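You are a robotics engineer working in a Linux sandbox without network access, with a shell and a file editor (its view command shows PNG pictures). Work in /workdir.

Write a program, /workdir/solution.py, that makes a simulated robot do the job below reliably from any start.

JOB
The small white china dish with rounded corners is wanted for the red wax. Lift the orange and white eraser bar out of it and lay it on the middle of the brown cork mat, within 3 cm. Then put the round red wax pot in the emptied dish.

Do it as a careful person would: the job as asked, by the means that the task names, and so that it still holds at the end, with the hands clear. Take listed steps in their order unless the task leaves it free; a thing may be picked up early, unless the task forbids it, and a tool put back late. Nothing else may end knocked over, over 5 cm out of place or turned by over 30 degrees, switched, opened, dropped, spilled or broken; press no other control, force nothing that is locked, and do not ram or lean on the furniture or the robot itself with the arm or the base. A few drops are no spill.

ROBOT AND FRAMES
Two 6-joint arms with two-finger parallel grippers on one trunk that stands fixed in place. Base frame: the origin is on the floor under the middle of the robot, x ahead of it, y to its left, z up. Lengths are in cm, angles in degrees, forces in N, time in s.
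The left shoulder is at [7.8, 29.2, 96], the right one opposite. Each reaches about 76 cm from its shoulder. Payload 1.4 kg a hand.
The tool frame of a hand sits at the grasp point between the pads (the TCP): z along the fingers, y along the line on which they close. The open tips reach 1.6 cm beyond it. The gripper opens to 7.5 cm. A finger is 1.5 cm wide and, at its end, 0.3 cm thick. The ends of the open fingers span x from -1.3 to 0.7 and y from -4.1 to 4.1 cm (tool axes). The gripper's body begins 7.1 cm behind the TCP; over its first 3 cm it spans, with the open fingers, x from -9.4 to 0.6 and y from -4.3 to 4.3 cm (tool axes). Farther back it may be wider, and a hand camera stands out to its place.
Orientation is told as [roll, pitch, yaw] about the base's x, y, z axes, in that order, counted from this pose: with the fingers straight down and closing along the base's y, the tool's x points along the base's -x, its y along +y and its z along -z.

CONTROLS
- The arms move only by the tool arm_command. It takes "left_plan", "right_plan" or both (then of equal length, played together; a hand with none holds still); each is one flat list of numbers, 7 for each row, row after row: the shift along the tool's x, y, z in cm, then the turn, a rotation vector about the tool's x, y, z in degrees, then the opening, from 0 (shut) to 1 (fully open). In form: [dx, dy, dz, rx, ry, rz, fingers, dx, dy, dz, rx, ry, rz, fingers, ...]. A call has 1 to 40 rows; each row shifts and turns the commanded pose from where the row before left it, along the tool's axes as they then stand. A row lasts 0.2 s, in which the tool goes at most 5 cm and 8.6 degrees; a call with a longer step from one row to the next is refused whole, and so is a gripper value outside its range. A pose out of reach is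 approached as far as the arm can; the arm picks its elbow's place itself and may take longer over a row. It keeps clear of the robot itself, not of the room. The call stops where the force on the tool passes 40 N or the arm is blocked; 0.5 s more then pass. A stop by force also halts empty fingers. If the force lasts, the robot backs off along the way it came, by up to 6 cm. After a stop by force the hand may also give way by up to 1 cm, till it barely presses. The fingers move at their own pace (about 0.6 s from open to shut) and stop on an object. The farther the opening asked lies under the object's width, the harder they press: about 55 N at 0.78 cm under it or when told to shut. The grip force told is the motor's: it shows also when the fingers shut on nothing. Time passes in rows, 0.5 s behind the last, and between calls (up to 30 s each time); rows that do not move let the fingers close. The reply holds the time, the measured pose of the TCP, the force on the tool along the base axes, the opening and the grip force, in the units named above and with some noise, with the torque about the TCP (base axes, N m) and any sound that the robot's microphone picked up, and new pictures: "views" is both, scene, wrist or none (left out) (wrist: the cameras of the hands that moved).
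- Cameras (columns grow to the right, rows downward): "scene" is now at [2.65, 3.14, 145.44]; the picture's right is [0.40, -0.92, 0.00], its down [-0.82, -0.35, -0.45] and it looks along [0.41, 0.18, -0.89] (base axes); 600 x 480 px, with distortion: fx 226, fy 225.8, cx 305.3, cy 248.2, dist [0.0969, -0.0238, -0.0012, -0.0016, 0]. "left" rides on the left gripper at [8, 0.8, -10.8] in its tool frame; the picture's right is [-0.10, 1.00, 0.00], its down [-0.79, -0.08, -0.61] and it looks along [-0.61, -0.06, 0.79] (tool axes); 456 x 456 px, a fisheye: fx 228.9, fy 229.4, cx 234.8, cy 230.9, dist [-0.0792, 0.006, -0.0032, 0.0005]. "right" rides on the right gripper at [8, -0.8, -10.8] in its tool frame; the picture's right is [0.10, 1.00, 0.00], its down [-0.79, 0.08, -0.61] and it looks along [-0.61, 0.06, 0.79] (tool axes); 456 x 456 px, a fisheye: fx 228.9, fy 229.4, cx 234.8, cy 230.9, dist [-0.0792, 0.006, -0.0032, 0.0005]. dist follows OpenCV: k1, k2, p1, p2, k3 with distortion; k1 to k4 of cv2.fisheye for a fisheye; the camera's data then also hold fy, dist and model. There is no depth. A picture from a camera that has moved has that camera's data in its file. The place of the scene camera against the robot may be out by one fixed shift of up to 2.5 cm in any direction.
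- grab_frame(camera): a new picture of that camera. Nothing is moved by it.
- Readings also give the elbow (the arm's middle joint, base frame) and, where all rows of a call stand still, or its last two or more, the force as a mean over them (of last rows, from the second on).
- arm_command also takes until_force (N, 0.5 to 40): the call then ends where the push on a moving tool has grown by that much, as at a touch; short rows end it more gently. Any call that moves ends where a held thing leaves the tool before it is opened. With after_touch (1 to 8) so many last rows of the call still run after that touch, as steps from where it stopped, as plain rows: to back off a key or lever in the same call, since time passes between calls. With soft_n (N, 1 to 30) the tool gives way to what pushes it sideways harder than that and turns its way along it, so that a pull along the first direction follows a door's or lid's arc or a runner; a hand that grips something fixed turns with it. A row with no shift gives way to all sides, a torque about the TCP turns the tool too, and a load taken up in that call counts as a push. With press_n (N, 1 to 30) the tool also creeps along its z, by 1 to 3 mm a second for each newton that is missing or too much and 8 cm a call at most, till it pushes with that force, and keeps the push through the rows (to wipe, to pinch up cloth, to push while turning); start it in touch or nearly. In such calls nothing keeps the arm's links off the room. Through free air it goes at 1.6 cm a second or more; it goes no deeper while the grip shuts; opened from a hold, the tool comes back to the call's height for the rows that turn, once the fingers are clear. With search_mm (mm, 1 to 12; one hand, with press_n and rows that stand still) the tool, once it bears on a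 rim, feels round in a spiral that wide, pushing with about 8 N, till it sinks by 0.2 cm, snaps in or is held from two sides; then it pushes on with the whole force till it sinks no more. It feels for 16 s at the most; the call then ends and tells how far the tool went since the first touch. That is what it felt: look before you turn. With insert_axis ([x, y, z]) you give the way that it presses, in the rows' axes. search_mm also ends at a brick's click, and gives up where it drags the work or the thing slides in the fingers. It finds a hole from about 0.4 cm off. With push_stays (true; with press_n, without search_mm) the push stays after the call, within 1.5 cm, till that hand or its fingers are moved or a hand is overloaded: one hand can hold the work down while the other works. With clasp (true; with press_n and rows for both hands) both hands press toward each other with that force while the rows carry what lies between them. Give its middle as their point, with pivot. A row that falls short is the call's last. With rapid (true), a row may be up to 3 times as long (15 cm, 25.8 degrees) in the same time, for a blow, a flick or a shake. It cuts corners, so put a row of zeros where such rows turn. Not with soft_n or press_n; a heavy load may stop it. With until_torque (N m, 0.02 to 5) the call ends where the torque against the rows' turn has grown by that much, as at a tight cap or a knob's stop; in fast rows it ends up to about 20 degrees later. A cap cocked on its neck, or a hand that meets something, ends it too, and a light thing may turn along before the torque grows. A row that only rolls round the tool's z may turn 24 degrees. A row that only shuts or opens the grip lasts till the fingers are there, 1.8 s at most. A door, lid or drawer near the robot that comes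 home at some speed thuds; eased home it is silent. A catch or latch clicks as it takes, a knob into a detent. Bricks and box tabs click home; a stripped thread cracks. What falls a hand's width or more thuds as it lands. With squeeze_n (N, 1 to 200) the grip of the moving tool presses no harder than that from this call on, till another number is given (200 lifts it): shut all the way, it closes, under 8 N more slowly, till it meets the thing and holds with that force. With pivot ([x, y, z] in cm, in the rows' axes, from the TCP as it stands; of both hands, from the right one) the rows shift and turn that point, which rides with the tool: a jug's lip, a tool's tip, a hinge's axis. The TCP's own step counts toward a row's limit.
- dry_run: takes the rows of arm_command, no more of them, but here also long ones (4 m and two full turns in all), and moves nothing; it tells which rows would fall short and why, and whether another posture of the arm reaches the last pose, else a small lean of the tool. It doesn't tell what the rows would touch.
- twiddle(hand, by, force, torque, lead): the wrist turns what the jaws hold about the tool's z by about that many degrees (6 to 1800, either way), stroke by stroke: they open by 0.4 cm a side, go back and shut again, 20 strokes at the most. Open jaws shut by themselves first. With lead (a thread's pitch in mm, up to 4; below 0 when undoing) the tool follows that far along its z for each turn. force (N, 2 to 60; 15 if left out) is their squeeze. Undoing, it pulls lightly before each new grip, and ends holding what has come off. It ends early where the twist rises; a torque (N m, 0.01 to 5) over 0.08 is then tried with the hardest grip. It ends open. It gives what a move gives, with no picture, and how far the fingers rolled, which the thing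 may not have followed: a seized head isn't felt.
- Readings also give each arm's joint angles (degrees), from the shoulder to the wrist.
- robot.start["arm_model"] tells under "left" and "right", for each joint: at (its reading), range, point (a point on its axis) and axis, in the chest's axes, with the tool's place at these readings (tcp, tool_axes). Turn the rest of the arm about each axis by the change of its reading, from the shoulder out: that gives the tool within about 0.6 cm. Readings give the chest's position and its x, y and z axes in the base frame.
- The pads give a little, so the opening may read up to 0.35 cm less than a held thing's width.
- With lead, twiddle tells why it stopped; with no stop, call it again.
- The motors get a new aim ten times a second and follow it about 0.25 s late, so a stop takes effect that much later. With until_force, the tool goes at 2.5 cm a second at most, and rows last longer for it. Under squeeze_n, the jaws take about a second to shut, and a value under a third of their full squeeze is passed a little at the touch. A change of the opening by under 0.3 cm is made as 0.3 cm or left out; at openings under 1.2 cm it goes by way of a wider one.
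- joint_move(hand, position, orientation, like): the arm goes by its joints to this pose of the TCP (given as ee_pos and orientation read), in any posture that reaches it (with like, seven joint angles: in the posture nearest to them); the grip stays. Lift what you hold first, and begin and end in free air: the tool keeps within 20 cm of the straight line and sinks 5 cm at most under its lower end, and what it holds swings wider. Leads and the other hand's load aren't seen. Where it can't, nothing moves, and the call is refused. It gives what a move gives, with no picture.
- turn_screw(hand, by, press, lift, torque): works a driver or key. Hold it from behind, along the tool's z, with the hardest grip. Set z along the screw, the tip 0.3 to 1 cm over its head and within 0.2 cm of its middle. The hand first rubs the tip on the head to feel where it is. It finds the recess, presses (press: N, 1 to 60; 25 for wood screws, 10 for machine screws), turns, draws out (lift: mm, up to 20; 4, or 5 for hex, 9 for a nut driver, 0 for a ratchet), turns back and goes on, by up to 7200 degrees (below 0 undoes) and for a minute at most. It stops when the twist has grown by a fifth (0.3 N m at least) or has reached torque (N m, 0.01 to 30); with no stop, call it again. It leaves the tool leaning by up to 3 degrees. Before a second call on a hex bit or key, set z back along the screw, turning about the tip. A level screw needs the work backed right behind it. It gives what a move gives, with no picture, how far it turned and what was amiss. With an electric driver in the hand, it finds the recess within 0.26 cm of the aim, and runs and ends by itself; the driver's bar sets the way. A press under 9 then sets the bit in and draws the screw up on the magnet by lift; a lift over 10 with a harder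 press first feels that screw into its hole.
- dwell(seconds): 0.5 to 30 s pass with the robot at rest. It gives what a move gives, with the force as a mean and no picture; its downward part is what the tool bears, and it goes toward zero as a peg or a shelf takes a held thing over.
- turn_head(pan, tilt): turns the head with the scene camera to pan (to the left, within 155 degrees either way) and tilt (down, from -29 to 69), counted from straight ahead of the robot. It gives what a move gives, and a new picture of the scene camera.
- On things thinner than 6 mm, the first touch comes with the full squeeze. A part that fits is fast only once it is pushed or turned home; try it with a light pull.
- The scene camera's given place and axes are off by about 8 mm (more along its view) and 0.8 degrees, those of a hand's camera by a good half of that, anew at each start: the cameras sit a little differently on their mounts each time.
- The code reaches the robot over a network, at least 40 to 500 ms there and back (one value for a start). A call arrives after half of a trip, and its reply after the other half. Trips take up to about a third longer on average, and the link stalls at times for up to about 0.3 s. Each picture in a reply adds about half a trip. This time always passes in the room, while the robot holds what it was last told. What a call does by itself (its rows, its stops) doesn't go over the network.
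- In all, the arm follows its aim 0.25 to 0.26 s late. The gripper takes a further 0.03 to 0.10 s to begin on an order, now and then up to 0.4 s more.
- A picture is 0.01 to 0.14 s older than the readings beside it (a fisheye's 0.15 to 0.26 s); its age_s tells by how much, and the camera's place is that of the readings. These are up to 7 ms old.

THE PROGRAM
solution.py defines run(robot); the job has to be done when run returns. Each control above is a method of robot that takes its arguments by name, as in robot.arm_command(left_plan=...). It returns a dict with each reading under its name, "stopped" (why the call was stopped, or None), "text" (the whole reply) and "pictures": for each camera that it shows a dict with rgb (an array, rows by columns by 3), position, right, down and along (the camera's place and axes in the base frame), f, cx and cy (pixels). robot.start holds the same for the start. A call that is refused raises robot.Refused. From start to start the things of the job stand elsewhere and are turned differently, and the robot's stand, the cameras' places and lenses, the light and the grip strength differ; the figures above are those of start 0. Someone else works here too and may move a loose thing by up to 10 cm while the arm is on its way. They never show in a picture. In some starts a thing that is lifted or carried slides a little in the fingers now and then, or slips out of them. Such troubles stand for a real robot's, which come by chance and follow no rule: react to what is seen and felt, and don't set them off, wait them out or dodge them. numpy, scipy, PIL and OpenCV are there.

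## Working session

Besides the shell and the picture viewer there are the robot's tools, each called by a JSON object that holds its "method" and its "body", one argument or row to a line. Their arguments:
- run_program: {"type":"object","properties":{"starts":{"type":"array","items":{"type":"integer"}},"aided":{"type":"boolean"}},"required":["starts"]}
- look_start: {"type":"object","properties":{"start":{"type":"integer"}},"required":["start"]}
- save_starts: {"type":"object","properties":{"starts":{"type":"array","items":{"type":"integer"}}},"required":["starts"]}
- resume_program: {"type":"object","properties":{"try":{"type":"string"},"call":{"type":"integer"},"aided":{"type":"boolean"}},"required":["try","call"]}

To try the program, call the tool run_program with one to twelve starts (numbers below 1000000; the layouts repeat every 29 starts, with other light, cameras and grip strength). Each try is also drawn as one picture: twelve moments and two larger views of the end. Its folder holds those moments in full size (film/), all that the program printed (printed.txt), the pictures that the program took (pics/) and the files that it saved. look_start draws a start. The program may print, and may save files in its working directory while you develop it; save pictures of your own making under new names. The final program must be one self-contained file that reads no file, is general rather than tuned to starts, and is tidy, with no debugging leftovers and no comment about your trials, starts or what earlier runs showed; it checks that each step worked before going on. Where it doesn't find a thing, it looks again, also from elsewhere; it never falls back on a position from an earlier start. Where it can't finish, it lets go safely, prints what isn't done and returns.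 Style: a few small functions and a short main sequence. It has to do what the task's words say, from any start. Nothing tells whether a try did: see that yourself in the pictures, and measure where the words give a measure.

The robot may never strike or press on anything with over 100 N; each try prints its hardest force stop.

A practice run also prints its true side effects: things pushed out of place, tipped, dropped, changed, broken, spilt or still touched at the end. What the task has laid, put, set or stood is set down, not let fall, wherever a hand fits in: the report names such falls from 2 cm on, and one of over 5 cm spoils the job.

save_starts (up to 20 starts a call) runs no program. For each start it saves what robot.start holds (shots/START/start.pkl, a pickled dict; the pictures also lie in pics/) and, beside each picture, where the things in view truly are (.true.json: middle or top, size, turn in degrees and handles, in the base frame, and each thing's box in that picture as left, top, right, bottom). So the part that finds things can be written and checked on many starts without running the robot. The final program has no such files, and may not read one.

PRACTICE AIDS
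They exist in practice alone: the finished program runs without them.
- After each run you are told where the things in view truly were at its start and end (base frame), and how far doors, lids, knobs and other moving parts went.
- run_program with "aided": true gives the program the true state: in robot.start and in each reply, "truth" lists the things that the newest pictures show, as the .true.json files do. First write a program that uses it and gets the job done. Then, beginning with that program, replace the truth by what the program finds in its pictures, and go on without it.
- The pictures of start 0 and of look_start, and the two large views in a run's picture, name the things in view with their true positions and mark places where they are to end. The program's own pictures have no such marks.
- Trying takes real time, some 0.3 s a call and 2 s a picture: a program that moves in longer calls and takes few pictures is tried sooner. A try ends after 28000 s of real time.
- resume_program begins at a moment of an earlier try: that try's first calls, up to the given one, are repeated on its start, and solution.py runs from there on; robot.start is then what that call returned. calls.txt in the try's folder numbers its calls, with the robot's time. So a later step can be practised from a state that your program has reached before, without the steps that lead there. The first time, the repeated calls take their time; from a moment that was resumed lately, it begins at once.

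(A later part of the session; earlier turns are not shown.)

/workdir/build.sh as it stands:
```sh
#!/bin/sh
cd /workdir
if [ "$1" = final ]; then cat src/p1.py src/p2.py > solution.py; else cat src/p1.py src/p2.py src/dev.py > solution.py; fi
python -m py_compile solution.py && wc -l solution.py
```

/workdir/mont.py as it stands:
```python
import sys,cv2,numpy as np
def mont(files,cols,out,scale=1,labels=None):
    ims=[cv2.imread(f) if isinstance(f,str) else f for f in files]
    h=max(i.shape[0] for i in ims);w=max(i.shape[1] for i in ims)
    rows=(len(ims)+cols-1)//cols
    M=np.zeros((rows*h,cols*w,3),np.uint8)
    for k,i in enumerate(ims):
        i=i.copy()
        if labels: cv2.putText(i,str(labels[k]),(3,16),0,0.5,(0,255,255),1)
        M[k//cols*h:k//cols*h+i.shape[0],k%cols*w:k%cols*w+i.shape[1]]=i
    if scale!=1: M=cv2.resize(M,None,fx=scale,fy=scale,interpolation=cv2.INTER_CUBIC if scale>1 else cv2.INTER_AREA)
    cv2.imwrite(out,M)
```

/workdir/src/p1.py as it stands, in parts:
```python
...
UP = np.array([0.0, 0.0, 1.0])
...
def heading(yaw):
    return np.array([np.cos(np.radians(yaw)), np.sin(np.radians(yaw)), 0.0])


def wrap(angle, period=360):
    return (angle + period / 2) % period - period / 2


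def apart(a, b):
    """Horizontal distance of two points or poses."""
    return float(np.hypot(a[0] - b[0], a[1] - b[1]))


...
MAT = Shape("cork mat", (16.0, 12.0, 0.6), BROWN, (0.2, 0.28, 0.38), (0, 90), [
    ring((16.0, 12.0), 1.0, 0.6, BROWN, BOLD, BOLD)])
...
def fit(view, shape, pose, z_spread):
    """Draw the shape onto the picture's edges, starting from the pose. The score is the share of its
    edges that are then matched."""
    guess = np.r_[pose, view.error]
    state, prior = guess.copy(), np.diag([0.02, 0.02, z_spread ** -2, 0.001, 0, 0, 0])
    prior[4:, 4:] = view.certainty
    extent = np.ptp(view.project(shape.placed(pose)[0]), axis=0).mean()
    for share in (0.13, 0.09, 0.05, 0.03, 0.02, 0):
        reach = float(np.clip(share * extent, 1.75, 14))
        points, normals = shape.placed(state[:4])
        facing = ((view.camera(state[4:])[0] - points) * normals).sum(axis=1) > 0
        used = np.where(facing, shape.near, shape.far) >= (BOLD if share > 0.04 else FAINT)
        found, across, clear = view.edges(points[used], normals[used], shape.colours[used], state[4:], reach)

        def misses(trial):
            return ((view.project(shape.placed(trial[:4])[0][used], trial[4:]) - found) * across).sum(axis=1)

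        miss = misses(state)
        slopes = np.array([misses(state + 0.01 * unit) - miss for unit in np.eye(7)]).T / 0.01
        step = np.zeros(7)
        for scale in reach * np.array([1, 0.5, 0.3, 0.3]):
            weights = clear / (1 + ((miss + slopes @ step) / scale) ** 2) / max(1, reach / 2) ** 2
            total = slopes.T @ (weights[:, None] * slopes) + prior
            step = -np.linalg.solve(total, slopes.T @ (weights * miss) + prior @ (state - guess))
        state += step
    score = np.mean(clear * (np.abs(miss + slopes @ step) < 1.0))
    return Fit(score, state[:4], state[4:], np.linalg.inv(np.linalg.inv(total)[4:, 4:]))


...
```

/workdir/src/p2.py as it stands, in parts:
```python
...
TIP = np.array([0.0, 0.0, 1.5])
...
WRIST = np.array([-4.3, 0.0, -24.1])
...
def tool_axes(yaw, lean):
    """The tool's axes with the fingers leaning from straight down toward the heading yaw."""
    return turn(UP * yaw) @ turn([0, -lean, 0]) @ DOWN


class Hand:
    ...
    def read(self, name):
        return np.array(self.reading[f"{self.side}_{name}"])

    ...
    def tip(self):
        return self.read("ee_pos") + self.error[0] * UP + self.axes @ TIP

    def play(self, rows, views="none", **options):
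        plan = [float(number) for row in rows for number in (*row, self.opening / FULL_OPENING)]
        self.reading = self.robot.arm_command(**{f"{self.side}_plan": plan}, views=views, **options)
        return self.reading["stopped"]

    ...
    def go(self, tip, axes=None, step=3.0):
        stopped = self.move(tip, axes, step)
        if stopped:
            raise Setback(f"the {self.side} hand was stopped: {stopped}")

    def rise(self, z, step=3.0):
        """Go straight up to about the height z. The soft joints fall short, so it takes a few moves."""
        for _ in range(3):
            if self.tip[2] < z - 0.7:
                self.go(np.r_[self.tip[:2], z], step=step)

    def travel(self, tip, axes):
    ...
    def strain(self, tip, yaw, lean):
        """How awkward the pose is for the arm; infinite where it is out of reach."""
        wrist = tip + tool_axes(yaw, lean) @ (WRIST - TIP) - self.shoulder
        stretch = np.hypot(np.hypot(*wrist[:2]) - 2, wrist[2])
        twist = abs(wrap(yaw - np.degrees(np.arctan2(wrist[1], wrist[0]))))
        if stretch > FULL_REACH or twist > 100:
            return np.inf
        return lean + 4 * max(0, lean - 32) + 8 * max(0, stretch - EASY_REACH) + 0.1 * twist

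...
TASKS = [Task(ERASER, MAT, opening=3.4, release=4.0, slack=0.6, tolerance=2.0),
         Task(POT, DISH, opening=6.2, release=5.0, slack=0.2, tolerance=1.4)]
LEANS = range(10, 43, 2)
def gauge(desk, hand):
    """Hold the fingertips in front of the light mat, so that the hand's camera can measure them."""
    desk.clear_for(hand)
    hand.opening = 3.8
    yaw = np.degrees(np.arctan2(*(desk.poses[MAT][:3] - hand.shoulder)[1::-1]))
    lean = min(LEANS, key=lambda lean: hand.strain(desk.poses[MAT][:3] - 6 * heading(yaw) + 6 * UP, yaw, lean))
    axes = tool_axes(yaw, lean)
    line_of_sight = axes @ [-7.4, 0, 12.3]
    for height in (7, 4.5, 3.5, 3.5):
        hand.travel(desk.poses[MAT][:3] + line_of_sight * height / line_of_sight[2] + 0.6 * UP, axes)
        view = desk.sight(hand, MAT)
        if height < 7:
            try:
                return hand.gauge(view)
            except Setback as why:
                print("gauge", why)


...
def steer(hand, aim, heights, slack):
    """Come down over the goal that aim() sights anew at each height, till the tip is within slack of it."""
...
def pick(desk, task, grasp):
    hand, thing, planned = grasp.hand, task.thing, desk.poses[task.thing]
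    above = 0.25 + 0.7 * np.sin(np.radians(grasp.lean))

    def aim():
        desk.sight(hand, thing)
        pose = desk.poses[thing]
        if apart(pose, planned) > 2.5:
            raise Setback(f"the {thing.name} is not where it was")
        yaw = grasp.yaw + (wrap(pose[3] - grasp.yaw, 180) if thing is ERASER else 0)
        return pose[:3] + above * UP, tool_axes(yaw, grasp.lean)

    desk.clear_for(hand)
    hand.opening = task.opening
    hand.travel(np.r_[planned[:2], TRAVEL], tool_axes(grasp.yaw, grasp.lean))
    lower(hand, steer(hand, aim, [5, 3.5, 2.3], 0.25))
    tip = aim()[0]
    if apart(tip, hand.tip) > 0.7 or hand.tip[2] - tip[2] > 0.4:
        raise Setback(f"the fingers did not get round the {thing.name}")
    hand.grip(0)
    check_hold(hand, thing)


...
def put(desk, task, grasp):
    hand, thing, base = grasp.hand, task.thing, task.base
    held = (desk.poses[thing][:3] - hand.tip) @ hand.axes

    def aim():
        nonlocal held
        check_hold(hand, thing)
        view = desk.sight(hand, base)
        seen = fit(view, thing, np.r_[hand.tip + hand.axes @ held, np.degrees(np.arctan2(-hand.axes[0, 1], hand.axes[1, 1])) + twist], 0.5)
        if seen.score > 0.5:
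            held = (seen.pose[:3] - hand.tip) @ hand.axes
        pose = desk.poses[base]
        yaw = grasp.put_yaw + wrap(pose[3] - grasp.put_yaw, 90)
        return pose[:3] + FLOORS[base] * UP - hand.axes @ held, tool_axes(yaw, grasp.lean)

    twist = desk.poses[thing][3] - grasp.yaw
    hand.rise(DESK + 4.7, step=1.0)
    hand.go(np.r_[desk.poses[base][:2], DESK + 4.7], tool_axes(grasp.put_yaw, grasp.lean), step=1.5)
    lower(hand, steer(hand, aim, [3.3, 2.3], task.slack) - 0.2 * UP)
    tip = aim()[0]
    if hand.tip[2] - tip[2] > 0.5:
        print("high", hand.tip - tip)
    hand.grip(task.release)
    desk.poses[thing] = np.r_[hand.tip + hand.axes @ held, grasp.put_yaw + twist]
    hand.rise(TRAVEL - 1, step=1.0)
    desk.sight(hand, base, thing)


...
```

```bash
cd /workdir && python - <<'E'
import re
p=open('src/p1.py').read()
p=p.replace("""    state, prior = guess.copy(), np.diag([0.02, 0.02, z_spread ** -2, 0.001, 0, 0, 0])
""","""    state, prior = guess.copy(), np.diag([0.02, 0.02, z_spread ** -2, 0.001 if shape.turns[1:] else 100, 0, 0, 0])
""")
open('src/p1.py','w').write(p)
s=open('src/p2.py').read()
s=s.replace('''        """Go straight up to about the height z. The soft joints fall short, so it takes a few moves."""
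        for _ in range(3):
            if self.tip[2] < z - 0.7:
                self.go(np.r_[self.tip[:2], z], step=step)
''','''        """Go straight up to about the height z, first taking up the slack that friction leaves in the joints."""
        start = self.tip
        if start[2] < z - 0.7:
            self.go(start + 0.65 * heading(self.bearing(start)) + 1.6 * UP, step=step)
        for _ in range(3):
            if self.tip[2] < z - 0.7:
                self.go(np.r_[start[:2], z], step=step)

    def lower(self, tip):
        """Ease down to the point in short steps. What is in the way is met softly and not pushed on."""
        spare = self.tip[2] - tip[2] + 1.0
        while self.tip[2] > tip[2] + 0.1 and spare > 0:
            drop = min(self.tip[2] - tip[2], 0.8)
            self.go(np.r_[tip[:2], self.tip[2] - drop], step=0.5)
            spare -= max(drop, 0.3)
''')
s=s.replace('''    def play(self''','''    def bearing(self, point):
        return np.degrees(np.arctan2(point[1] - self.shoulder[1], point[0] - self.shoulder[0]))

    def play(self''')
s=s.replace('''        wrist = tip + tool_axes(yaw, lean) @ (WRIST - TIP) - self.shoulder
        stretch = np.hypot(np.hypot(*wrist[:2]) - 2, wrist[2])
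        twist = abs(wrap(yaw - np.degrees(np.arctan2(wrist[1], wrist[0]))))
''','''        wrist = tip + tool_axes(yaw, lean) @ (WRIST - TIP)
        stretch = np.hypot(apart(wrist, self.shoulder) - 2, wrist[2] - self.shoulder[2])
        twist = abs(wrap(yaw - self.bearing(wrist)))
''')
s=s.replace("yaw = np.degrees(np.arctan2(*(desk.poses[MAT][:3] - hand.shoulder)[1::-1]))","yaw = hand.bearing(desk.poses[MAT])")
s=re.sub(r'def lower\(hand, tip\):.*?break\n\n\n','',s,flags=re.S)
s=s.replace("lower(hand, steer(hand, aim, [5, 3.5, 2.3], 0.25))","hand.lower(steer(hand, aim, [5, 3.5, 2.3], 0.3))")
s=s.replace("lower(hand, steer(hand, aim, [3.3, 2.3], task.slack) - 0.2 * UP)","hand.lower(steer(hand, aim, [3.3, 2.4], task.slack) - 0.15 * UP)")
s=s.replace("slack=0.2,","slack=0.3,")
open('src/p2.py','w').write(s)
E
cat > summ.py <<'E'
import sys,pickle,glob,re,numpy as np
np.set_printoptions(precision=2,suppress=True,linewidth=200)
for d in sorted(glob.glob(f'runs/{sys.argv[1]}_start*'),key=lambda d:int(d.split('start')[1])):
    T=open(d+'/log.txt').read().splitlines()
    print(d[5:],'calls',sum(l[:1].isdigit() for l in T),T[-1],'|',' '.join(l.split('mount')[1] for l in T if ' mount ' in l))
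    last=''
    for l in T:
        if l[:1].isdigit(): last=l
        if 'SETBACK' in l or 'Traceback' in l: print('    ',last.split(' tip')[0][:70],'::',l.strip()[:170])
E
./build.sh
```

```text
650 solution.py
```

{"method": "run_program", "body": {
  "starts": [1,2,3,4,5,6,7,9,10,11],
  "aided": true
}}

```text
start 1: the program ran to its end; ended at 112 s after 87 calls; force stops 0; side effects: none; picture: runs/007_start1/film.png
truly, at the start (base frame, cm): eraser middle [52.0, -1.8, 77.0], turned -45.0 degrees; cork piercing mat top [47.7, 15.2, 76.6], turned -47.0 degrees; sealed wax pot middle [56.5, -12.8, 76.9], turned -58.0 degrees; paint palette top [52.0, -1.8, 76.4], turned -45.0 degrees; cork piercing mat middle [47.7, 15.2, 76.3], turned -45.0 degrees; china paint palette middle [52.0, -1.8, 77.0], turned -45.0 degrees; box front flap middle [68.4, 11.1, 78.4], turned to 12.0 degrees (shut 90.0, open 0.0)
truly, at the end (base frame, cm): eraser middle [47.7, 15.3, 77.2], turned -45.0 degrees; cork piercing mat top [47.7, 15.2, 76.6], turned -47.0 degrees; sealed wax pot middle [51.6, -1.8, 77.3], turned -36.0 degrees; paint palette top [51.9, -1.7, 76.4], turned -46.0 degrees; gift card blank middle [42.5, 57.1, 76.0], turned -41.0 degrees; gift card blank middle [37.4, 61.6, 76.0], turned -44.0 degrees; gift card blank middle [32.9, 66.7, 76.0], turned -48.0 degrees; cork piercing mat middle [47.7, 15.2, 76.3], turned -45.0 degrees; gift card blank middle [27.8, 71.2, 76.0], turned -43.0 degrees; wet wipe pack middle [61.5, 51.4, 77.0]; ink mixing tile middle [49.9, 67.5, 76.3], turned -43.0 degrees; spray bottle cap middle [69.1, 44.8, 86.6], turned 105.0 degrees; small spray bottle middle [69.1, 44.8, 81.0], turned 105.0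 degrees
truly, parts that move: box front flap turns from 90 (shut) to 0 (open) degrees: 12 at the start, 12 to 12 on the way, 12 at the end; box bottom flap turns from 90 (shut) to 0 (open) degrees: 6.7 at the start, 6.7 to 6.7 on the way, 6.7 at the end; box top flap turns from 90 (shut) to 0 (open) degrees: 22 at the start, 22 to 22 on the way, 22 at the end; spray button slides from 0 (shut) to 6 (open) mm: -0 at the start, -0 to -0 on the way, -0 at the end; flowered closing flap turns from 90 (shut) to 0 (open) degrees: 57 at the start, 57 to 57 on the way, 57 at the end

start 2: the program ran to its end; ended at 116 s after 89 calls; force stops 0; side effects: none; picture: runs/007_start2/film.png
truly, at the start (base frame, cm): eraser middle [44.9, -1.8, 77.0], turned -45.0 degrees; cork piercing mat top [40.7, 15.2, 76.6], turned -47.0 degrees; sealed wax pot middle [58.3, -15.8, 76.9], turned -74.0 degrees; paint palette top [44.9, -1.8, 76.4], turned -45.0 degrees; cork piercing mat middle [40.7, 15.2, 76.3], turned -45.0 degrees; china paint palette middle [44.9, -1.8, 77.0], turned -45.0 degrees; box front flap middle [61.4, 11.1, 78.4], turned to 12.0 degrees (shut 90.0, open 0.0); box bottom flap middle [65.8, 15.3, 76.7], turned to 6.7 degrees (shut 90.0, open 0.0); paper scrap middle [56.4, 43.9, 76.1], its own corners [[55.3, 43.7, 76.3], [56.4, 42.9, 76.1], [57.4, 44.1, 76.2], [56.3, 45.0, 76.1]], 100% lying open; spray bottle cap middle [62.1, 44.8, 86.6], turned 105.0 degrees; spray button middle [62.1, 44.8, 86.8], slid to -0.0 (shut 0.0, open 0.6); box cover middle [70.4, 19.6, 76.5], turned -47.0 degrees; small spray bottle middle [62.1, 44.8, 81.0], turned 105.0 degrees; wet wipe pack middle [54.4, 51.4, 77.0]; cutting mat middle [74.2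, 17.7, 76.1], turned -45.0 degrees; box top flap middle [74.9, 23.9, 77.1], turned to 22.0 degrees (shut 90.0, open 0.0)
truly, at the end (base frame, cm): eraser middle [40.5, 15.5, 77.2], turned -45.0 degrees; cork piercing mat top [40.7, 15.2, 76.6], turned -47.0 degrees; sealed wax pot middle [44.6, -1.8, 77.3], turned -37.0 degrees; paint palette top [44.8, -1.7, 76.4], turned -45.0 degrees; gift card blank middle [35.4, 57.1, 76.0], turned -41.0 degrees; gift card blank middle [30.3, 61.6, 76.0], turned -44.0 degrees; cork piercing mat middle [40.7, 15.2, 76.3], turned -45.0 degrees; gift card blank middle [25.8, 66.7, 76.0], turned -48.0 degrees; wet wipe pack middle [54.4, 51.4, 77.0]; spray bottle cap middle [62.1, 44.8, 86.6], turned 105.0 degrees; small spray bottle middle [62.1, 44.8, 81.0], turned 105.0 degrees; ink mixing tile middle [42.8, 67.5, 76.3], turned -43.0 degrees; word sticker middle [63.5, 53.1, 77.4], turned -64.0 degrees; word sticker middle [65.3, 49.2, 77.3], turned -64.0 degrees
truly, parts that move: box front flap turns from 90 (shut) to 0 (open) degrees: 12 at the start, 12 to 12 on the way, 12 at the end; box bottom flap turns from 90 (shut) to 0 (open) degrees: 6.7 at the start, 6.7 to 6.7 on the way, 6.7 at the end; spray button slides from 0 (shut) to 6 (open) mm: -0 at the start, -0 to -0 on the way, -0 at the end; box top flap turns from 90 (shut) to 0 (open) degrees: 22 at the start, 22 to 22 on the way, 22 at the end; flowered closing flap turns from 90 (shut) to 0 (open) degrees: 57 at the start, 57 to 57 on the way, 57 at the end

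start 3: the program ran to its end; ended at 134 s after 101 calls; force stops 0; side effects: none; picture: runs/007_start3/film.png
truly, at the start (base frame, cm): eraser middle [48.4, 1.8, 77.0], turned -45.0 degrees; cork piercing mat top [44.2, 18.8, 76.6], turned -47.0 degrees; sealed wax pot middle [66.8, -15.8, 76.9], turned 51.0 degrees; paint palette top [48.4, 1.8, 76.4], turned -45.0 degrees; cork piercing mat middle [44.2, 18.8, 76.3], turned -45.0 degrees; china paint palette middle [48.4, 1.8, 77.0], turned -45.0 degrees
truly, at the end (base frame, cm): eraser middle [44.1, 19.0, 77.2], turned -45.0 degrees; cork piercing mat top [44.2, 18.8, 76.6], turned -47.0 degrees; sealed wax pot middle [48.0, 1.9, 77.3], turned 84.0 degrees; paint palette top [48.2, 2.1, 76.4], turned -45.0 degrees; gift card blank middle [38.9, 60.6, 76.0], turned -41.0 degrees; cork piercing mat middle [44.2, 18.8, 76.3], turned -45.0 degrees; gift card blank middle [33.8, 65.1, 76.0], turned -44.0 degrees; gift card blank middle [29.3, 70.2, 76.0], turned -48.0 degrees; wet wipe pack middle [58.0, 54.9, 77.0]; spray bottle cap middle [65.6, 48.3, 86.6], turned 105.0 degrees; gift card blank middle [24.2, 74.7, 76.0], turned -43.0 degrees; small spray bottle middle [65.6, 48.3, 81.0], turned 105.0 degrees; ink mixing tile middle [46.3, 71.1, 76.3], turned -43.0 degrees
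truly, parts that move: box front flap turns from 90 (shut) to 0 (open) degrees: 12 at the start, 12 to 12 on the way, 12 at the end; box bottom flap turns from 90 (shut) to 0 (open) degrees: 6.7 at the start, 6.7 to 6.7 on the way, 6.7 at the end; box top flap turns from 90 (shut) to 0 (open) degrees: 22 at the start, 22 to 22 on the way, 22 at the end; spray button slides from 0 (shut) to 6 (open) mm: -0 at the start, -0 to -0 on the way, -0 at the end; flowered closing flap turns from 90 (shut) to 0 (open) degrees: 57 at the start, 57 to 57 on the way, 57 at the end; tool case flap turns from 0 (shut) to 170 (open) degrees: -0 at the start, -0 to -0 on the way, -0 at the end
the wax pot is not where it was

start 4: the program ran to its end; ended at 122 s after 91 calls; force stops 0; side effects: none; picture: runs/007_start4/film.png
truly, at the start (base frame, cm): eraser middle [44.9, -1.7, 77.0], turned -45.0 degrees; cork piercing mat top [40.7, 15.2, 76.6], turned -47.0 degrees; sealed wax pot middle [55.7, -5.1, 76.9], turned -142.0 degrees; paint palette top [44.9, -1.7, 76.4], turned -45.0 degrees; cork piercing mat middle [40.7, 15.2, 76.3], turned -45.0 degrees; china paint palette middle [44.9, -1.7, 77.0], turned -45.0 degrees; box front flap middle [61.4, 11.1, 78.4], turned to 12.0 degrees (shut 90.0, open 0.0); box bottom flap middle [65.8, 15.3, 76.7], turned to 6.7 degrees (shut 90.0, open 0.0); box cover middle [70.4, 19.7, 76.5], turned -47.0 degrees; spray bottle cap middle [62.0, 44.8, 86.6], turned 105.0 degrees; spray button middle [62.0, 44.8, 86.8], slid to -0.0 (shut 0.0, open 0.6); cutting mat middle [74.2, 17.7, 76.1], turned -45.0 degrees; small spray bottle middle [62.0, 44.8, 81.0], turned 105.0 degrees; desk pad middle [75.5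, 17.8, 76.3], turned -46.0 degrees; box top flap middle [74.9, 23.9, 77.1], turned to 22.0 degrees (shut 90.0, open 0.0); wet wipe pack middle [54.4, 51.4, 77.0]
truly, at the end (base frame, cm): eraser middle [40.6, 15.0, 77.2], turned -45.0 degrees; cork piercing mat top [40.5, 14.9, 76.6], turned -47.0 degrees; sealed wax pot middle [44.6, -1.8, 77.3], turned -130.0 degrees; paint palette top [44.8, -1.7, 76.4], turned -46.0 degrees; gift card blank middle [35.4, 57.1, 76.0], turned -41.0 degrees; gift card blank middle [30.3, 61.6, 76.0], turned -44.0 degrees; cork piercing mat middle [40.5, 14.9, 76.3], turned -45.0 degrees; gift card blank middle [25.8, 66.7, 76.0], turned -48.0 degrees; wet wipe pack middle [54.4, 51.4, 77.0]; spray bottle cap middle [62.0, 44.8, 86.6], turned 105.0 degrees; small spray bottle middle [62.0, 44.8, 81.0], turned 105.0 degrees; ink mixing tile middle [42.8, 67.5, 76.3], turned -43.0 degrees; gift card blank middle [20.7, 71.2, 76.0], turned -43.0 degrees; word sticker middle [63.4, 53.1, 77.4], turned -64.0 degrees; word sticker middle [65.3, 49.2, 77.3], turned -64.0 degrees; greeting card front middle [32.1, 78.9, 78.1], turned to 32.0 degrees (shut 0.0, open 180.0)
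truly, parts that move: box front flap turns from 90 (shut) to 0 (open) degrees: 12 at the start, 12 to 12 on the way, 12 at the end; box bottom flap turns from 90 (shut) to 0 (open) degrees: 6.7 at the start, 6.7 to 6.7 on the way, 6.7 at the end; spray button slides from 0 (shut) to 6 (open) mm: -0 at the start, -0 to -0 on the way, -0 at the end; box top flap turns from 90 (shut) to 0 (open) degrees: 22 at the start, 22 to 22 on the way, 22 at the end; flowered closing flap turns from 90 (shut) to 0 (open) degrees: 57 at the start, 57 to 57 on the way, 57 at the end; greeting card front turns from 0 (shut) to 180 (open) degrees: 32 at the start, 32 to 32 on the way, 32 at the end

start 5: the program ran to its end; ended at 165 s after 105 calls; force stops 0; side effects: none; picture: runs/007_start5/film.png
truly, at the start (base frame, cm): eraser middle [52.0, -8.8, 77.0], turned -45.0 degrees; cork piercing mat top [47.7, 8.1, 76.6], turned -47.0 degrees; sealed wax pot middle [52.0, -19.7, 76.9], turned 103.0 degrees; paint palette top [52.0, -8.8, 76.4], turned -45.0 degrees; cork piercing mat middle [47.7, 8.1, 76.3], turned -45.0 degrees; china paint palette middle [52.0, -8.8, 77.0], turned -45.0 degrees; box front flap middle [68.4, 4.0, 78.4], turned to 12.0 degrees (shut 90.0, open 0.0); box bottom flap middle [72.9, 8.2, 76.7], turned to 6.7 degrees (shut 90.0, open 0.0); gift card blank middle [42.5, 50.0, 76.0], turned -41.0 degrees; spray bottle cap middle [69.1, 37.7, 86.6], turned 105.0 degrees; small spray bottle middle [69.1, 37.7, 81.0], turned 105.0 degrees; wet wipe pack middle [61.5, 44.3, 77.0]; box cover middle [77.5, 12.6, 76.5], turned -47.0 degrees; gift card blank middle [37.4, 54.5, 76.0], turned -44.0 degrees
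truly, at the end (base frame, cm): eraser middle [47.3, 7.9, 77.2], turned 46.0 degrees; cork piercing mat top [47.7, 8.1, 76.6], turned -47.0 degrees; sealed wax pot middle [51.7, -9.1, 77.3], turned 127.0 degrees; paint palette top [51.9, -9.0, 76.4], turned -45.0 degrees; gift card blank middle [37.4, 54.5, 76.0], turned -44.0 degrees; gift card blank middle [42.5, 50.0, 76.0], turned -41.0 degrees; gift card blank middle [32.9, 59.6, 76.0], turned -48.0 degrees; gift card blank middle [27.8, 64.1, 76.0], turned -43.0 degrees; ink mixing tile middle [49.9, 60.5, 76.3], turned -43.0 degrees; wet wipe pack middle [61.5, 44.3, 77.0]; greeting card front middle [39.2, 71.8, 78.1], turned to 32.0 degrees (shut 0.0, open 180.0); folded greeting card middle [39.6, 71.4, 76.0], turned -42.0 degrees; paper scrap middle [63.4, 36.8, 76.1], its own corners [[62.4, 36.6, 76.3], [63.5, 35.8, 76.1], [64.5, 37.1, 76.2], [63.4, 37.9, 76.1]], 100% lying open; spray bottle cap middle [69.1, 37.7, 86.6], turned 105.0 degrees; cork piercing mat middle [47.7, 8.1, 76.3], turned -45.0 degrees; china paint palette middle [51.9, -9.0, 77.0], turned -45.0 degrees
truly, parts that move: box front flap turns from 90 (shut) to 0 (open) degrees: 12 at the start, 12 to 12 on the way, 12 at the end; box bottom flap turns from 90 (shut) to 0 (open) degrees: 6.7 at the start, 6.7 to 6.7 on the way, 6.7 at the end; greeting card front turns from 0 (shut) to 180 (open) degrees: 32 at the start, 32 to 32 on the way, 32 at the end; box top flap turns from 90 (shut) to 0 (open) degrees: 22 at the start, 22 to 22 on the way, 22 at the end; spray button slides from 0 (shut) to 6 (open) mm: -0 at the start, -0 to -0 on the way, -0 at the end
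the eraser is not where it was
the wax pot is not where it was
the wax pot is not where it was

start 6: the program ran to its end; ended at 22 s after 12 calls; force stops 0; side effects: none; picture: runs/007_start6/film.png
truly, at the start (base frame, cm): eraser middle [48.4, -5.3, 77.0], turned -45.0 degrees; cork piercing mat top [44.2, 11.7, 76.6], turned -47.0 degrees; sealed wax pot middle [55.5, -24.5, 76.9], turned -146.0 degrees; paint palette top [48.4, -5.3, 76.4], turned -45.0 degrees; cork piercing mat middle [44.2, 11.7, 76.3], turned -45.0 degrees; china paint palette middle [48.4, -5.3, 77.0], turned -45.0 degrees; box front flap middle [64.9, 7.6, 78.4], turned to 12.0 degrees (shut 90.0, open 0.0); box bottom flap middle [69.3, 11.8, 76.7], turned to 6.7 degrees (shut 90.0, open 0.0)
truly, at the end (base frame, cm): eraser middle [48.4, -5.3, 77.0], turned -45.0 degrees; cork piercing mat top [44.2, 11.7, 76.6], turned -47.0 degrees; sealed wax pot middle [55.5, -24.5, 76.9], turned -146.0 degrees; paint palette top [48.4, -5.3, 76.4], turned -45.0 degrees; gift card blank middle [39.0, 53.5, 76.0], turned -41.0 degrees; gift card blank middle [33.9, 58.1, 76.0], turned -44.0 degrees; gift card blank middle [29.3, 63.1, 76.0], turned -48.0 degrees; gift card blank middle [24.3, 67.7, 76.0], turned -43.0 degrees; ink mixing tile middle [46.3, 64.0, 76.3], turned -43.0 degrees; wet wipe pack middle [58.0, 47.8, 77.0]; cork piercing mat middle [44.2, 11.7, 76.3], turned -45.0 degrees; spray bottle cap middle [65.6, 41.2, 86.6], turned 105.0 degrees; small spray bottle middle [65.6, 41.2, 81.0], turned 105.0 degrees; greeting card front middle [35.6, 75.3, 78.1], turned to 32.0 degrees (shut 0.0, open 180.0); folded greeting card middle [36.1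, 75.0, 76.0], turned -42.0 degrees; china paint palette middle [48.4, -5.3, 77.0], turned -45.0 degrees
truly, parts that move: box front flap turns from 90 (shut) to 0 (open) degrees: 12 at the start, 12 to 12 on the way, 12 at the end; box bottom flap turns from 90 (shut) to 0 (open) degrees: 6.7 at the start, 6.7 to 6.7 on the way, 6.7 at the end; spray button slides from 0 (shut) to 6 (open) mm: -0 at the start, -0 to -0 on the way, -0 at the end; greeting card front turns from 0 (shut) to 180 (open) degrees: 32 at the start, 32 to 32 on the way, 32 at the end
Not done: the cork mat is not in sight

start 7: the program ran to its end; ended at 159 s after 126 calls; force stops 0; side effects: none; picture: runs/007_start7/film.png
truly, at the start (base frame, cm): eraser middle [52.0, -8.8, 77.0], turned -45.0 degrees; cork piercing mat top [47.7, 8.1, 76.6], turned -47.0 degrees; sealed wax pot middle [60.7, -1.5, 76.9], turned -125.0 degrees; paint palette top [52.0, -8.8, 76.4], turned -45.0 degrees; china paint palette middle [52.0, -8.8, 77.0], turned -45.0 degrees; cork piercing mat middle [47.7, 8.1, 76.3], turned -45.0 degrees; box front flap middle [68.4, 4.0, 78.4], turned to 12.0 degrees (shut 90.0, open 0.0)
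truly, at the end (base frame, cm): eraser middle [47.7, 8.2, 77.2], turned 44.0 degrees; cork piercing mat top [47.7, 8.1, 76.6], turned -47.0 degrees; sealed wax pot middle [51.9, -8.9, 77.3], turned -111.0 degrees; paint palette top [52.0, -8.8, 76.4], turned -45.0 degrees; gift card blank middle [37.4, 54.5, 76.0], turned -44.0 degrees; gift card blank middle [42.5, 50.0, 76.0], turned -41.0 degrees; gift card blank middle [32.9, 59.6, 76.0], turned -48.0 degrees; gift card blank middle [27.8, 64.1, 76.0], turned -43.0 degrees; ink mixing tile middle [49.9, 60.5, 76.3], turned -43.0 degrees; greeting card front middle [39.2, 71.8, 78.1], turned to 32.0 degrees (shut 0.0, open 180.0); wet wipe pack middle [61.5, 44.3, 77.0]; folded greeting card middle [39.6, 71.4, 76.0], turned -42.0 degrees; paper scrap middle [63.4, 36.8, 76.1], its own corners [[62.4, 36.6, 76.3], [63.5, 35.8, 76.1], [64.5, 37.1, 76.2], [63.4, 37.9, 76.1]], 100% lying open; spray bottle cap middle [69.1, 37.7, 86.6], turned 105.0 degrees; cork piercing mat middle [47.7, 8.1, 76.3], turned -45.0 degrees; china paint palette middle [52.0, -8.8, 77.0], turned -45.0 degrees
truly, parts that move: box front flap turns from 90 (shut) to 0 (open) degrees: 12 at the start, 12 to 12 on the way, 12 at the end; greeting card front turns from 0 (shut) to 180 (open) degrees: 32 at the start, 32 to 32 on the way, 32 at the end; spray button slides from 0 (shut) to 6 (open) mm: -0 at the start, -0 to -0 on the way, -0 at the end; box bottom flap turns from 90 (shut) to 0 (open) degrees: 6.7 at the start, 6.7 to 6.7 on the way, 6.7 at the end; box top flap turns from 90 (shut) to 0 (open) degrees: 22 at the start, 22 to 22 on the way, 22 at the end; flowered closing flap turns from 90 (shut) to 0 (open) degrees: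 57 at the start, 57 to 57 on the way, 57 at the end
the eraser is not where it was
the wax pot is not where it was
the hand does not settle over its goal

start 9: the program ran to its end; ended at 126 s after 99 calls; force stops 0; side effects: none; picture: runs/007_start9/film.png
truly, at the start (base frame, cm): eraser middle [52.0, -8.8, 77.0], turned -45.0 degrees; cork piercing mat top [47.7, 8.1, 76.6], turned -47.0 degrees; sealed wax pot middle [58.5, -17.0, 76.9], turned -64.0 degrees; paint palette top [52.0, -8.8, 76.4], turned -45.0 degrees; cork piercing mat middle [47.7, 8.1, 76.3], turned -45.0 degrees; china paint palette middle [52.0, -8.8, 77.0], turned -45.0 degrees; box front flap middle [68.4, 4.0, 78.4], turned to 12.0 degrees (shut 90.0, open 0.0)
truly, at the end (base frame, cm): eraser middle [47.2, 7.6, 77.2], turned 44.0 degrees; cork piercing mat top [47.7, 8.1, 76.6], turned -47.0 degrees; sealed wax pot middle [51.8, -9.1, 77.3], turned -43.0 degrees; paint palette top [52.0, -8.8, 76.4], turned -45.0 degrees; gift card blank middle [37.4, 54.5, 76.0], turned -44.0 degrees; gift card blank middle [42.5, 50.0, 76.0], turned -41.0 degrees; gift card blank middle [32.9, 59.6, 76.0], turned -48.0 degrees; gift card blank middle [27.8, 64.1, 76.0], turned -43.0 degrees; ink mixing tile middle [49.9, 60.5, 76.3], turned -43.0 degrees; greeting card front middle [39.2, 71.8, 78.1], turned to 32.0 degrees (shut 0.0, open 180.0); wet wipe pack middle [61.5, 44.3, 77.0]; folded greeting card middle [39.6, 71.4, 76.0], turned -42.0 degrees; paper scrap middle [63.4, 36.8, 76.1], its own corners [[62.4, 36.6, 76.3], [63.5, 35.8, 76.1], [64.5, 37.1, 76.2], [63.4, 37.9, 76.1]], 100% lying open; spray bottle cap middle [69.1, 37.7, 86.6],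 turned 105.0 degrees; cork piercing mat middle [47.7, 8.1, 76.3], turned -45.0 degrees; china paint palette middle [52.0, -8.8, 77.0], turned -45.0 degrees
truly, parts that move: box front flap turns from 90 (shut) to 0 (open) degrees: 12 at the start, 12 to 12 on the way, 12 at the end; greeting card front turns from 0 (shut) to 180 (open) degrees: 32 at the start, 32 to 32 on the way, 32 at the end; box bottom flap turns from 90 (shut) to 0 (open) degrees: 6.7 at the start, 6.7 to 6.7 on the way, 6.7 at the end; box top flap turns from 90 (shut) to 0 (open) degrees: 22 at the start, 22 to 22 on the way, 22 at the end; spray button slides from 0 (shut) to 6 (open) mm: -0 at the start, -0 to -0 on the way, -0 at the end; flowered closing flap turns from 90 (shut) to 0 (open) degrees: 57 at the start, 57 to 57 on the way, 57 at the end
gauge the fingertips are not where they should be
the wax pot is not where it was

start 10: the program ran to its end; ended at 122 s after 88 calls; force stops 0; side effects: none; picture: runs/007_start10/film.png
truly, at the start (base frame, cm): eraser middle [48.4, -12.4, 77.0], turned -45.0 degrees; cork piercing mat top [44.2, 4.6, 76.6], turned -47.0 degrees; sealed wax pot middle [58.8, -23.3, 76.9], turned -103.0 degrees; paint palette top [48.4, -12.4, 76.4], turned -45.0 degrees; china paint palette middle [48.4, -12.4, 77.0], turned -45.0 degrees; cork piercing mat middle [44.2, 4.6, 76.3], turned -45.0 degrees; box front flap middle [64.9, 0.5, 78.4], turned to 12.0 degrees (shut 90.0, open 0.0); box bottom flap middle [69.3, 4.7, 76.7], turned to 6.7 degrees (shut 90.0, open 0.0); spray bottle cap middle [65.6, 34.2, 86.6], turned 105.0 degrees; gift card blank middle [39.0, 46.5, 76.0], turned -41.0 degrees
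truly, at the end (base frame, cm): eraser middle [44.2, 4.7, 77.2], turned 46.0 degrees; cork piercing mat top [44.2, 4.6, 76.6], turned -47.0 degrees; sealed wax pot middle [48.1, -12.4, 77.3], turned -72.0 degrees; paint palette top [48.4, -12.4, 76.4], turned -45.0 degrees; gift card blank middle [39.0, 46.5, 76.0], turned -41.0 degrees; gift card blank middle [33.9, 51.0, 76.0], turned -44.0 degrees; gift card blank middle [29.3, 56.1, 76.0], turned -48.0 degrees; gift card blank middle [24.3, 60.6, 76.0], turned -43.0 degrees; ink mixing tile middle [46.3, 56.9, 76.3], turned -43.0 degrees; greeting card front middle [35.6, 68.3, 78.1], turned to 32.0 degrees (shut 0.0, open 180.0); folded greeting card middle [36.1, 67.9, 76.0], turned -42.0 degrees; wet wipe pack middle [58.0, 40.7, 77.0]; paper scrap middle [59.9, 33.3, 76.1], its own corners [[58.9, 33.1, 76.3], [60.0, 32.3, 76.1], [60.9, 33.5, 76.2], [59.8, 34.4, 76.1]], 100% lying open; spray bottle cap middle [65.6, 34.2, 86.6], turned 105.0 degrees; china paint palette middle [48.4, -12.4, 77.0], turned -45.0 degrees; small spray bottle middle [65.6, 34.2, 81.0], turned 105.0 degrees
truly, parts that move: box front flap turns from 90 (shut) to 0 (open) degrees: 12 at the start, 12 to 12 on the way, 12 at the end; box bottom flap turns from 90 (shut) to 0 (open) degrees: 6.7 at the start, 6.7 to 6.7 on the way, 6.7 at the end; greeting card front turns from 0 (shut) to 180 (open) degrees: 32 at the start, 32 to 32 on the way, 32 at the end; box top flap turns from 90 (shut) to 0 (open) degrees: 22 at the start, 22 to 22 on the way, 22 at the end

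start 11: the program ran to its end; ended at 133 s after 94 calls; force stops 0; side effects: none; picture: runs/007_start11/film.png
truly, at the start (base frame, cm): eraser middle [44.9, -8.8, 77.0], turned -45.0 degrees; cork piercing mat top [40.7, 8.1, 76.6], turned -47.0 degrees; sealed wax pot middle [59.4, -26.7, 76.9], turned 163.0 degrees; paint palette top [44.9, -8.8, 76.4], turned -45.0 degrees; cork piercing mat middle [40.7, 8.1, 76.3], turned -45.0 degrees; china paint palette middle [44.9, -8.8, 77.0], turned -45.0 degrees; box front flap middle [61.4, 4.0, 78.4], turned to 12.0 degrees (shut 90.0, open 0.0)
truly, at the end (base frame, cm): eraser middle [40.9, 7.7, 77.2], turned 44.0 degrees; cork piercing mat top [41.2, 7.6, 76.6], turned -47.0 degrees; sealed wax pot middle [44.6, -9.1, 77.3], turned -150.0 degrees; paint palette top [44.9, -8.8, 76.4], turned -45.0 degrees; gift card blank middle [35.4, 50.0, 76.0], turned -41.0 degrees; gift card blank middle [30.3, 54.5, 76.0], turned -44.0 degrees; gift card blank middle [25.8, 59.6, 76.0], turned -48.0 degrees; ink mixing tile middle [42.8, 60.5, 76.3], turned -43.0 degrees; gift card blank middle [20.7, 64.1, 76.0], turned -43.0 degrees; wet wipe pack middle [54.4, 44.3, 77.0]; spray bottle cap middle [62.1, 37.7, 86.6], turned 105.0 degrees; paper scrap middle [56.4, 36.8, 76.1], its own corners [[55.3, 36.6, 76.3], [56.4, 35.8, 76.1], [57.4, 37.1, 76.2], [56.3, 37.9, 76.1]], 100% lying open; greeting card front middle [32.1, 71.8, 78.1], turned to 32.0 degrees (shut 0.0, open 180.0); small spray bottle middle [62.1, 37.7, 81.0], turned 105.0 degrees; folded greeting card middle [32.5, 71.4, 76.0], turned -42.0 degrees; china paint palette middle [44.9, -8.8, 77.0], turned -45.0 degrees
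truly, parts that move: box front flap turns from 90 (shut) to 0 (open) degrees: 12 at the start, 12 to 12 on the way, 12 at the end; spray button slides from 0 (shut) to 6 (open) mm: -0 at the start, -0 to -0 on the way, -0 at the end; greeting card front turns from 0 (shut) to 180 (open) degrees: 32 at the start, 32 to 32 on the way, 32 at the end; box bottom flap turns from 90 (shut) to 0 (open) degrees: 6.7 at the start, 6.7 to 6.7 on the way, 6.7 at the end; box top flap turns from 90 (shut) to 0 (open) degrees: 22 at the start, 22 to 22 on the way, 22 at the end; tool case flap turns from 0 (shut) to 170 (open) degrees: -0 at the start, -0 to -0 on the way, -0 at the end
the wax pot is not where it was
```

```bash
cd /workdir && python summ.py 007; cut -c1-170 runs/007_start6/log.txt | head -24; python ov.py -f 007_start6:3,5,7,9
```

```text
007_start1 calls 87 cpu 5.0 |  [-0.67  0.30  0.35]  [-0.56  0.21  0.20]
007_start2 calls 89 cpu 6.2 |  [-0.12  0.05  0.50]  [ 0.01  0.22 -0.16]
007_start3 calls 101 cpu 6.3 |  [ 0.31 -0.03  0.13]  [ 0.19  0.19 -0.32]
     56 t78.6 r carry_out>pick>steer>aim>sight>look :: SETBACK the wax pot is not where it was
007_start4 calls 91 cpu 5.9 |  [-0.02  0.10 -0.04]  [ 0.15 -0.24 -0.13]
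007_start5 calls 105 cpu 8.3 |  [-0.22 -0.07  0.18]  [ 0.16 -0.07 -0.17]
     21 t41.3 r carry_out>pick>steer>aim>sight>look :: SETBACK the eraser is not where it was
     59 t97.2 r carry_out>pick>steer>aim>sight>look :: SETBACK the wax pot is not where it was
     67 t107.9 r carry_out>pick>steer>aim>sight>look :: SETBACK the wax pot is not where it was
007_start6 calls 12 cpu 1.1 | 
     7 t13.8 r gauge>sight>look :: SETBACK the cork mat is not in sight
007_start7 calls 126 cpu 9.3 |  [-0.39  0.18  0.64]  [-0.01  0.52  0.08]
     22 t38.0 r carry_out>pick>steer>aim>sight>look :: SETBACK the eraser is not where it was
     62 t85.7 r carry_out>pick>steer>aim>sight>look :: SETBACK the wax pot is not where it was
     82 t107.7 r carry_out>pick>steer>aim>sight>look :: SETBACK the hand does not settle over its goal
007_start9 calls 99 cpu 6.6 |  [-0.31  0.18 -0.01]  [ 0.52 -0.07  0.03]
     17 t28.4 l gauge>sight>look :: SETBACK the fingertips are not where they should be
     60 t80.5 r carry_out>pick>steer>aim>sight>look :: SETBACK the wax pot is not where it was
007_start10 calls 88 cpu 5.6 |  [-0.27 -0.00  0.31]  [ 0.08 -0.53  0.25]
007_start11 calls 94 cpu 6.4 |  [-0.03 -0.22  0.13]  [ 0.16 -0.01  0.03]
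     55 t81.4 r carry_out>pick>steer>aim>sight>look :: SETBACK the wax pot is not where it was
1 t1.8 r survey>park>travel>go tip [ 27.92 -39.04  96.16] miss [-0.08 -0.04 -0.34] yaw 0 lean 1 w 7.5 g 0.1 F [ 1.   0.3 -1.5] 
2 t4.5 l survey>park>travel>go tip [27.94 38.99 96.36] miss [-0.06 -0.01 -0.14] yaw 0 lean 1 w 7.5 g 0.0 F [-3.6 -1.7 -2.3] 
3 turn_head {'pan': 0, 'tilt': 56}
      find dish ok 0.72/0.38 [ 49.52  -6.02  76.00 135.98] [ 0.37 -0.01  0.01] n 14
      find cork mat ok 1.00/0.48 [ 44.40  10.97  76.01 134.93] [-0.43 -0.12  0.08] n 12
      find eraser ok 1.00/0.70 [ 48.66  -6.08  76.40 315.89] [-0.43 -0.15  0.07] n 8
      find wax pot ok 0.72/0.13 [ 55.92 -25.46  76.00  44.81] [-0.39 -0.15  0.09] n 16
4 t10.5 r gauge>travel>go tip [39.67  5.33 84.44] miss [ 0.41 -0.15  0.83] yaw 46 lean 17 w 3.8 g 0.0 F [ 0.7 -0.8  0.6] 
5 t11.4 r gauge>sight>look tip [39.67  5.34 84.43]  yaw 46 lean 17 w 3.8 g 0.0 F [-2.3 -2.5  1.3] 
      find cork mat ok 0.59/0.56 [45.28 16.34 75.99 43.69] [ 0.26  2.02 -1.89] n 17
6 t12.9 r gauge>travel>go tip [41.68 11.60 82.55] miss [-0.30 -1.22  1.46] yaw 47 lean 18 w 3.8 g 0.1 F [-4.  -4.4  0.7] 
7 t13.8 r gauge>sight>look tip [41.33 11.18 81.81]  yaw 47 lean 17 w 3.8 g 0.0 F [-2.6 -4.1  1.8] 
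      find cork mat NO 0.50/0.43 [59.08 32.31 76.00 55.51] [ 0.32  1.39 -4.66] n 9
   SETBACK the cork mat is not in sight
8 t14.9 r park>travel>rise>go tip [41.34 11.16 82.21] miss [-0.42 -0.51 -1.20] yaw 47 lean 17 w 3.8 g 0.2 F [-3.6 -4.3  1.2] 
9 t15.7 r park>travel>rise>go tip [40.52 10.21 80.90] miss [-0.81 -0.96 -3.10] yaw 47 lean 13 w 3.8 g 0.1 F [ 0.9  0.7 -2.6] 
10 t16.6 r park>travel>rise>go tip [41.05 10.83 81.91] miss [-0.28 -0.35 -2.09] yaw 47 lean 16 w 3.8 g 0.0 F [-0.2 -0.2 -2. ] 
11 t17.4 r park>travel>rise>go tip [40.99 10.65 82.13] miss [-0.34 -0.52 -1.87] yaw 47 lean 15 w 3.8 g 0.0 F [-0.3 -0.3 -2.5] 
12 t21.8 r park>travel>go tip [ 27.65 -38.47  96.25] miss [-0.35  0.53 -0.25] yaw 0 lean 2 w 3.8 g 0.2 F [-2.7  1.3 -3. ] 
cpu 1.1Traceback (most recent call last):
  File "/workdir/ov.py", line 31, in <module>
    l=L[int(n)];v=view_of(l);F=l.get('fits',[])
                  ~~~~~~~^^^
  File "/workdir/ov.py", line 8, in view_of
    c,p=next(iter(l['pics'].items()));p=dict(p,rgb=cv2.imdecode(p['rgb'],1))
        ~~~~^^^^^^^^^^^^^^^^^^^^^^^^^
StopIteration
```

```bash
cd /workdir && python ov.py -f 007_start6:5,7 007_start9:17 007_start7:82; sed -n '/^63 /,/^83 /p' runs/007_start7/log.txt | cut -c1-160 | sed 's/carry_out>//'
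```

```text
63 t87.2 r grip tip [58.28 -2.81 83.95]  yaw 30 lean 32 w 6.22 g 0.0 F [-6.8 -3.9  0.1] 
64 t88.1 r sight>look tip [58.28 -2.81 83.95]  yaw 30 lean 32 w 6.22 g 0.2 F [-7.1 -3.  -0.4] 
      find dish ok 0.66/0.17 [ 51.99  -8.61  76.00 133.81] [-0.05 -0.31 -0.29] n 7
      find wax pot ok 0.73/0.00 [61.07 -1.28 75.99  8.89] [-0.01 -0.02 -0.38] n 6
65 t89.4 r pick>travel>go tip [61.07 -1.27 84.14] miss [0.00 0.01 0.14] yaw 30 lean 33 w 6.22 g 0.1 F [-5.6 -2.   1.4] 
66 t90.3 r pick>steer>aim>sight>look tip [61.07 -1.27 84.15]  yaw 30 lean 33 w 6.22 g 0.0 F [-3.5 -2.   1. ] 
      find dish NO 0.37/0.32 [ 51.93  -8.46  76.00 134.26] [ 0.04  0.05 -0.66] n 11
      find wax pot ok 0.72/0.16 [60.95 -1.11 76.00 41.27] [ 0.08  0.20 -0.27] n 6
67 t91.8 r pick>steer>go tip [60.75 -1.28 80.37] miss [-0.20 -0.16 -1.24] yaw 30 lean 31 w 6.22 g 0.0 F [13.6  7.2 -0.8] 
68 t92.6 r pick>steer>aim>sight>look tip [60.66 -1.36 80.21]  yaw 30 lean 31 w 6.22 g 0.0 F [ 6.6  3.2 -0.1] 
      find dish NO 0.40/0.24 [ 51.92  -8.35  76.00 134.34] [ 0.09  0.78 -0.99] n 13
      find wax pot ok 0.69/0.08 [60.98 -1.04 76.00 41.68] [-0.06  0.10 -0.18] n 7
69 t93.7 r pick>steer>go tip [61.64 -0.81 82.06] miss [0.66 0.23 1.94] yaw 30 lean 33 w 6.22 g 0.0 F [-5.3 -2.3  1.3] 
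70 t94.6 r pick>steer>aim>sight>look tip [61.64 -0.80 82.07]  yaw 30 lean 33 w 6.22 g 0.0 F [-3.1 -2.1  0.9] 
      find wax pot ok 0.73/0.16 [60.84 -1.02 76.00 48.65] [ 0.05  0.31 -0.28] n 6
71 t96.0 r pick>steer>go tip [60.33 -1.31 77.13] miss [-0.51 -0.28 -1.79] yaw 30 lean 31 w 6.22 g 0.0 F [3.3 0.7 0. ] 
72 t96.9 r pick>steer>aim>sight>look tip [60.33 -1.31 77.14]  yaw 30 lean 31 w 6.22 g 0.1 F [7.5 3.  0. ] 
      find dish NO 0.30/0.25 [ 51.82  -8.37  76.00 134.47] [ 0.16  1.11 -1.37] n 17
      find wax pot ok 0.63/0.32 [61.03 -0.99 76.00 41.29] [-0.07 -0.36  0.57] n 5
73 t98.3 r pick>steer>go tip [61.42 -0.77 80.63] miss [0.39 0.22 1.71] yaw 30 lean 32 w 6.22 g 0.0 F [-8.9 -4.9  0.7] 
74 t99.1 r pick>steer>aim>sight>look tip [61.42 -0.77 80.64]  yaw 30 lean 32 w 6.22 g 0.1 F [-7.1 -3.7  1.5] 
      find wax pot ok 0.70/0.09 [60.98 -0.99 76.00 41.29] [ 0.08  0.15 -0.37] n 7
75 t100.3 r pick>steer>go tip [60.48 -1.25 77.19] miss [-0.50 -0.26 -1.73] yaw 30 lean 31 w 6.22 g 0.0 F [10.5  4.7 -2.5] 
76 t101.2 r pick>steer>aim>sight>look tip [60.47 -1.26 77.15]  yaw 30 lean 31 w 6.22 g 0.1 F [ 7.4  3.8 -1.5] 
      find dish NO 0.29/0.27 [54.24 15.06 75.99 19.51] [ 0.77  2.30 -1.04] n 13
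      find wax pot ok 0.61/0.35 [60.96 -1.07 76.00 40.14] [-0.14 -0.35  0.10] n 5
77 t102.5 r pick>steer>go tip [61.45 -0.75 80.91] miss [0.50 0.32 1.98] yaw 30 lean 33 w 6.22 g 0.0 F [-7.5 -3.6  0.9] 
78 t103.4 r pick>steer>aim>sight>look tip [61.46 -0.74 80.92]  yaw 30 lean 33 w 6.22 g 0.0 F [-5.5 -3.2  1.5] 
      find wax pot ok 0.68/0.03 [60.93 -1.05 76.00 40.14] [ 0.05 -0.30 -0.56] n 7
79 t104.6 r pick>steer>go tip [60.36 -1.31 77.01] miss [-0.57 -0.25 -1.91] yaw 30 lean 31 w 6.22 g 0.1 F [11.9  6.8 -0.3] 
80 t105.5 r pick>steer>aim>sight>look tip [60.34 -1.33 76.96]  yaw 30 lean 31 w 6.22 g 0.0 F [ 8.1  4.4 -1.2] 
      find dish NO 0.27/0.23 [ 51.87  -8.42  76.00 134.76] [ 0.11  0.71 -1.24] n 13
      find wax pot ok 0.64/0.34 [61.03 -1.03 76.00 40.14] [-0.10 -0.81  0.03] n 8
81 t106.8 r pick>steer>go tip [61.40 -0.86 80.59] miss [0.36 0.17 1.67] yaw 30 lean 32 w 6.22 g 0.0 F [-13.9  -7.9  -0.2] 
82 t107.7 r pick>steer>aim>sight>look tip [61.26 -0.92 80.41]  yaw 30 lean 32 w 6.22 g 0.1 F [-7.8 -4.2  0.6] 
      find wax pot ok 0.68/0.05 [60.96 -1.10 76.00 16.11] [ 0.03 -0.15 -0.59] n 7
   SETBACK the hand does not settle over its goal
83 t109.1 r grip tip [61.28 -0.90 80.55]  yaw 30 lean 33 w 6.22 g 0.0 F [-6.1 -3.1  0.1] 
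```

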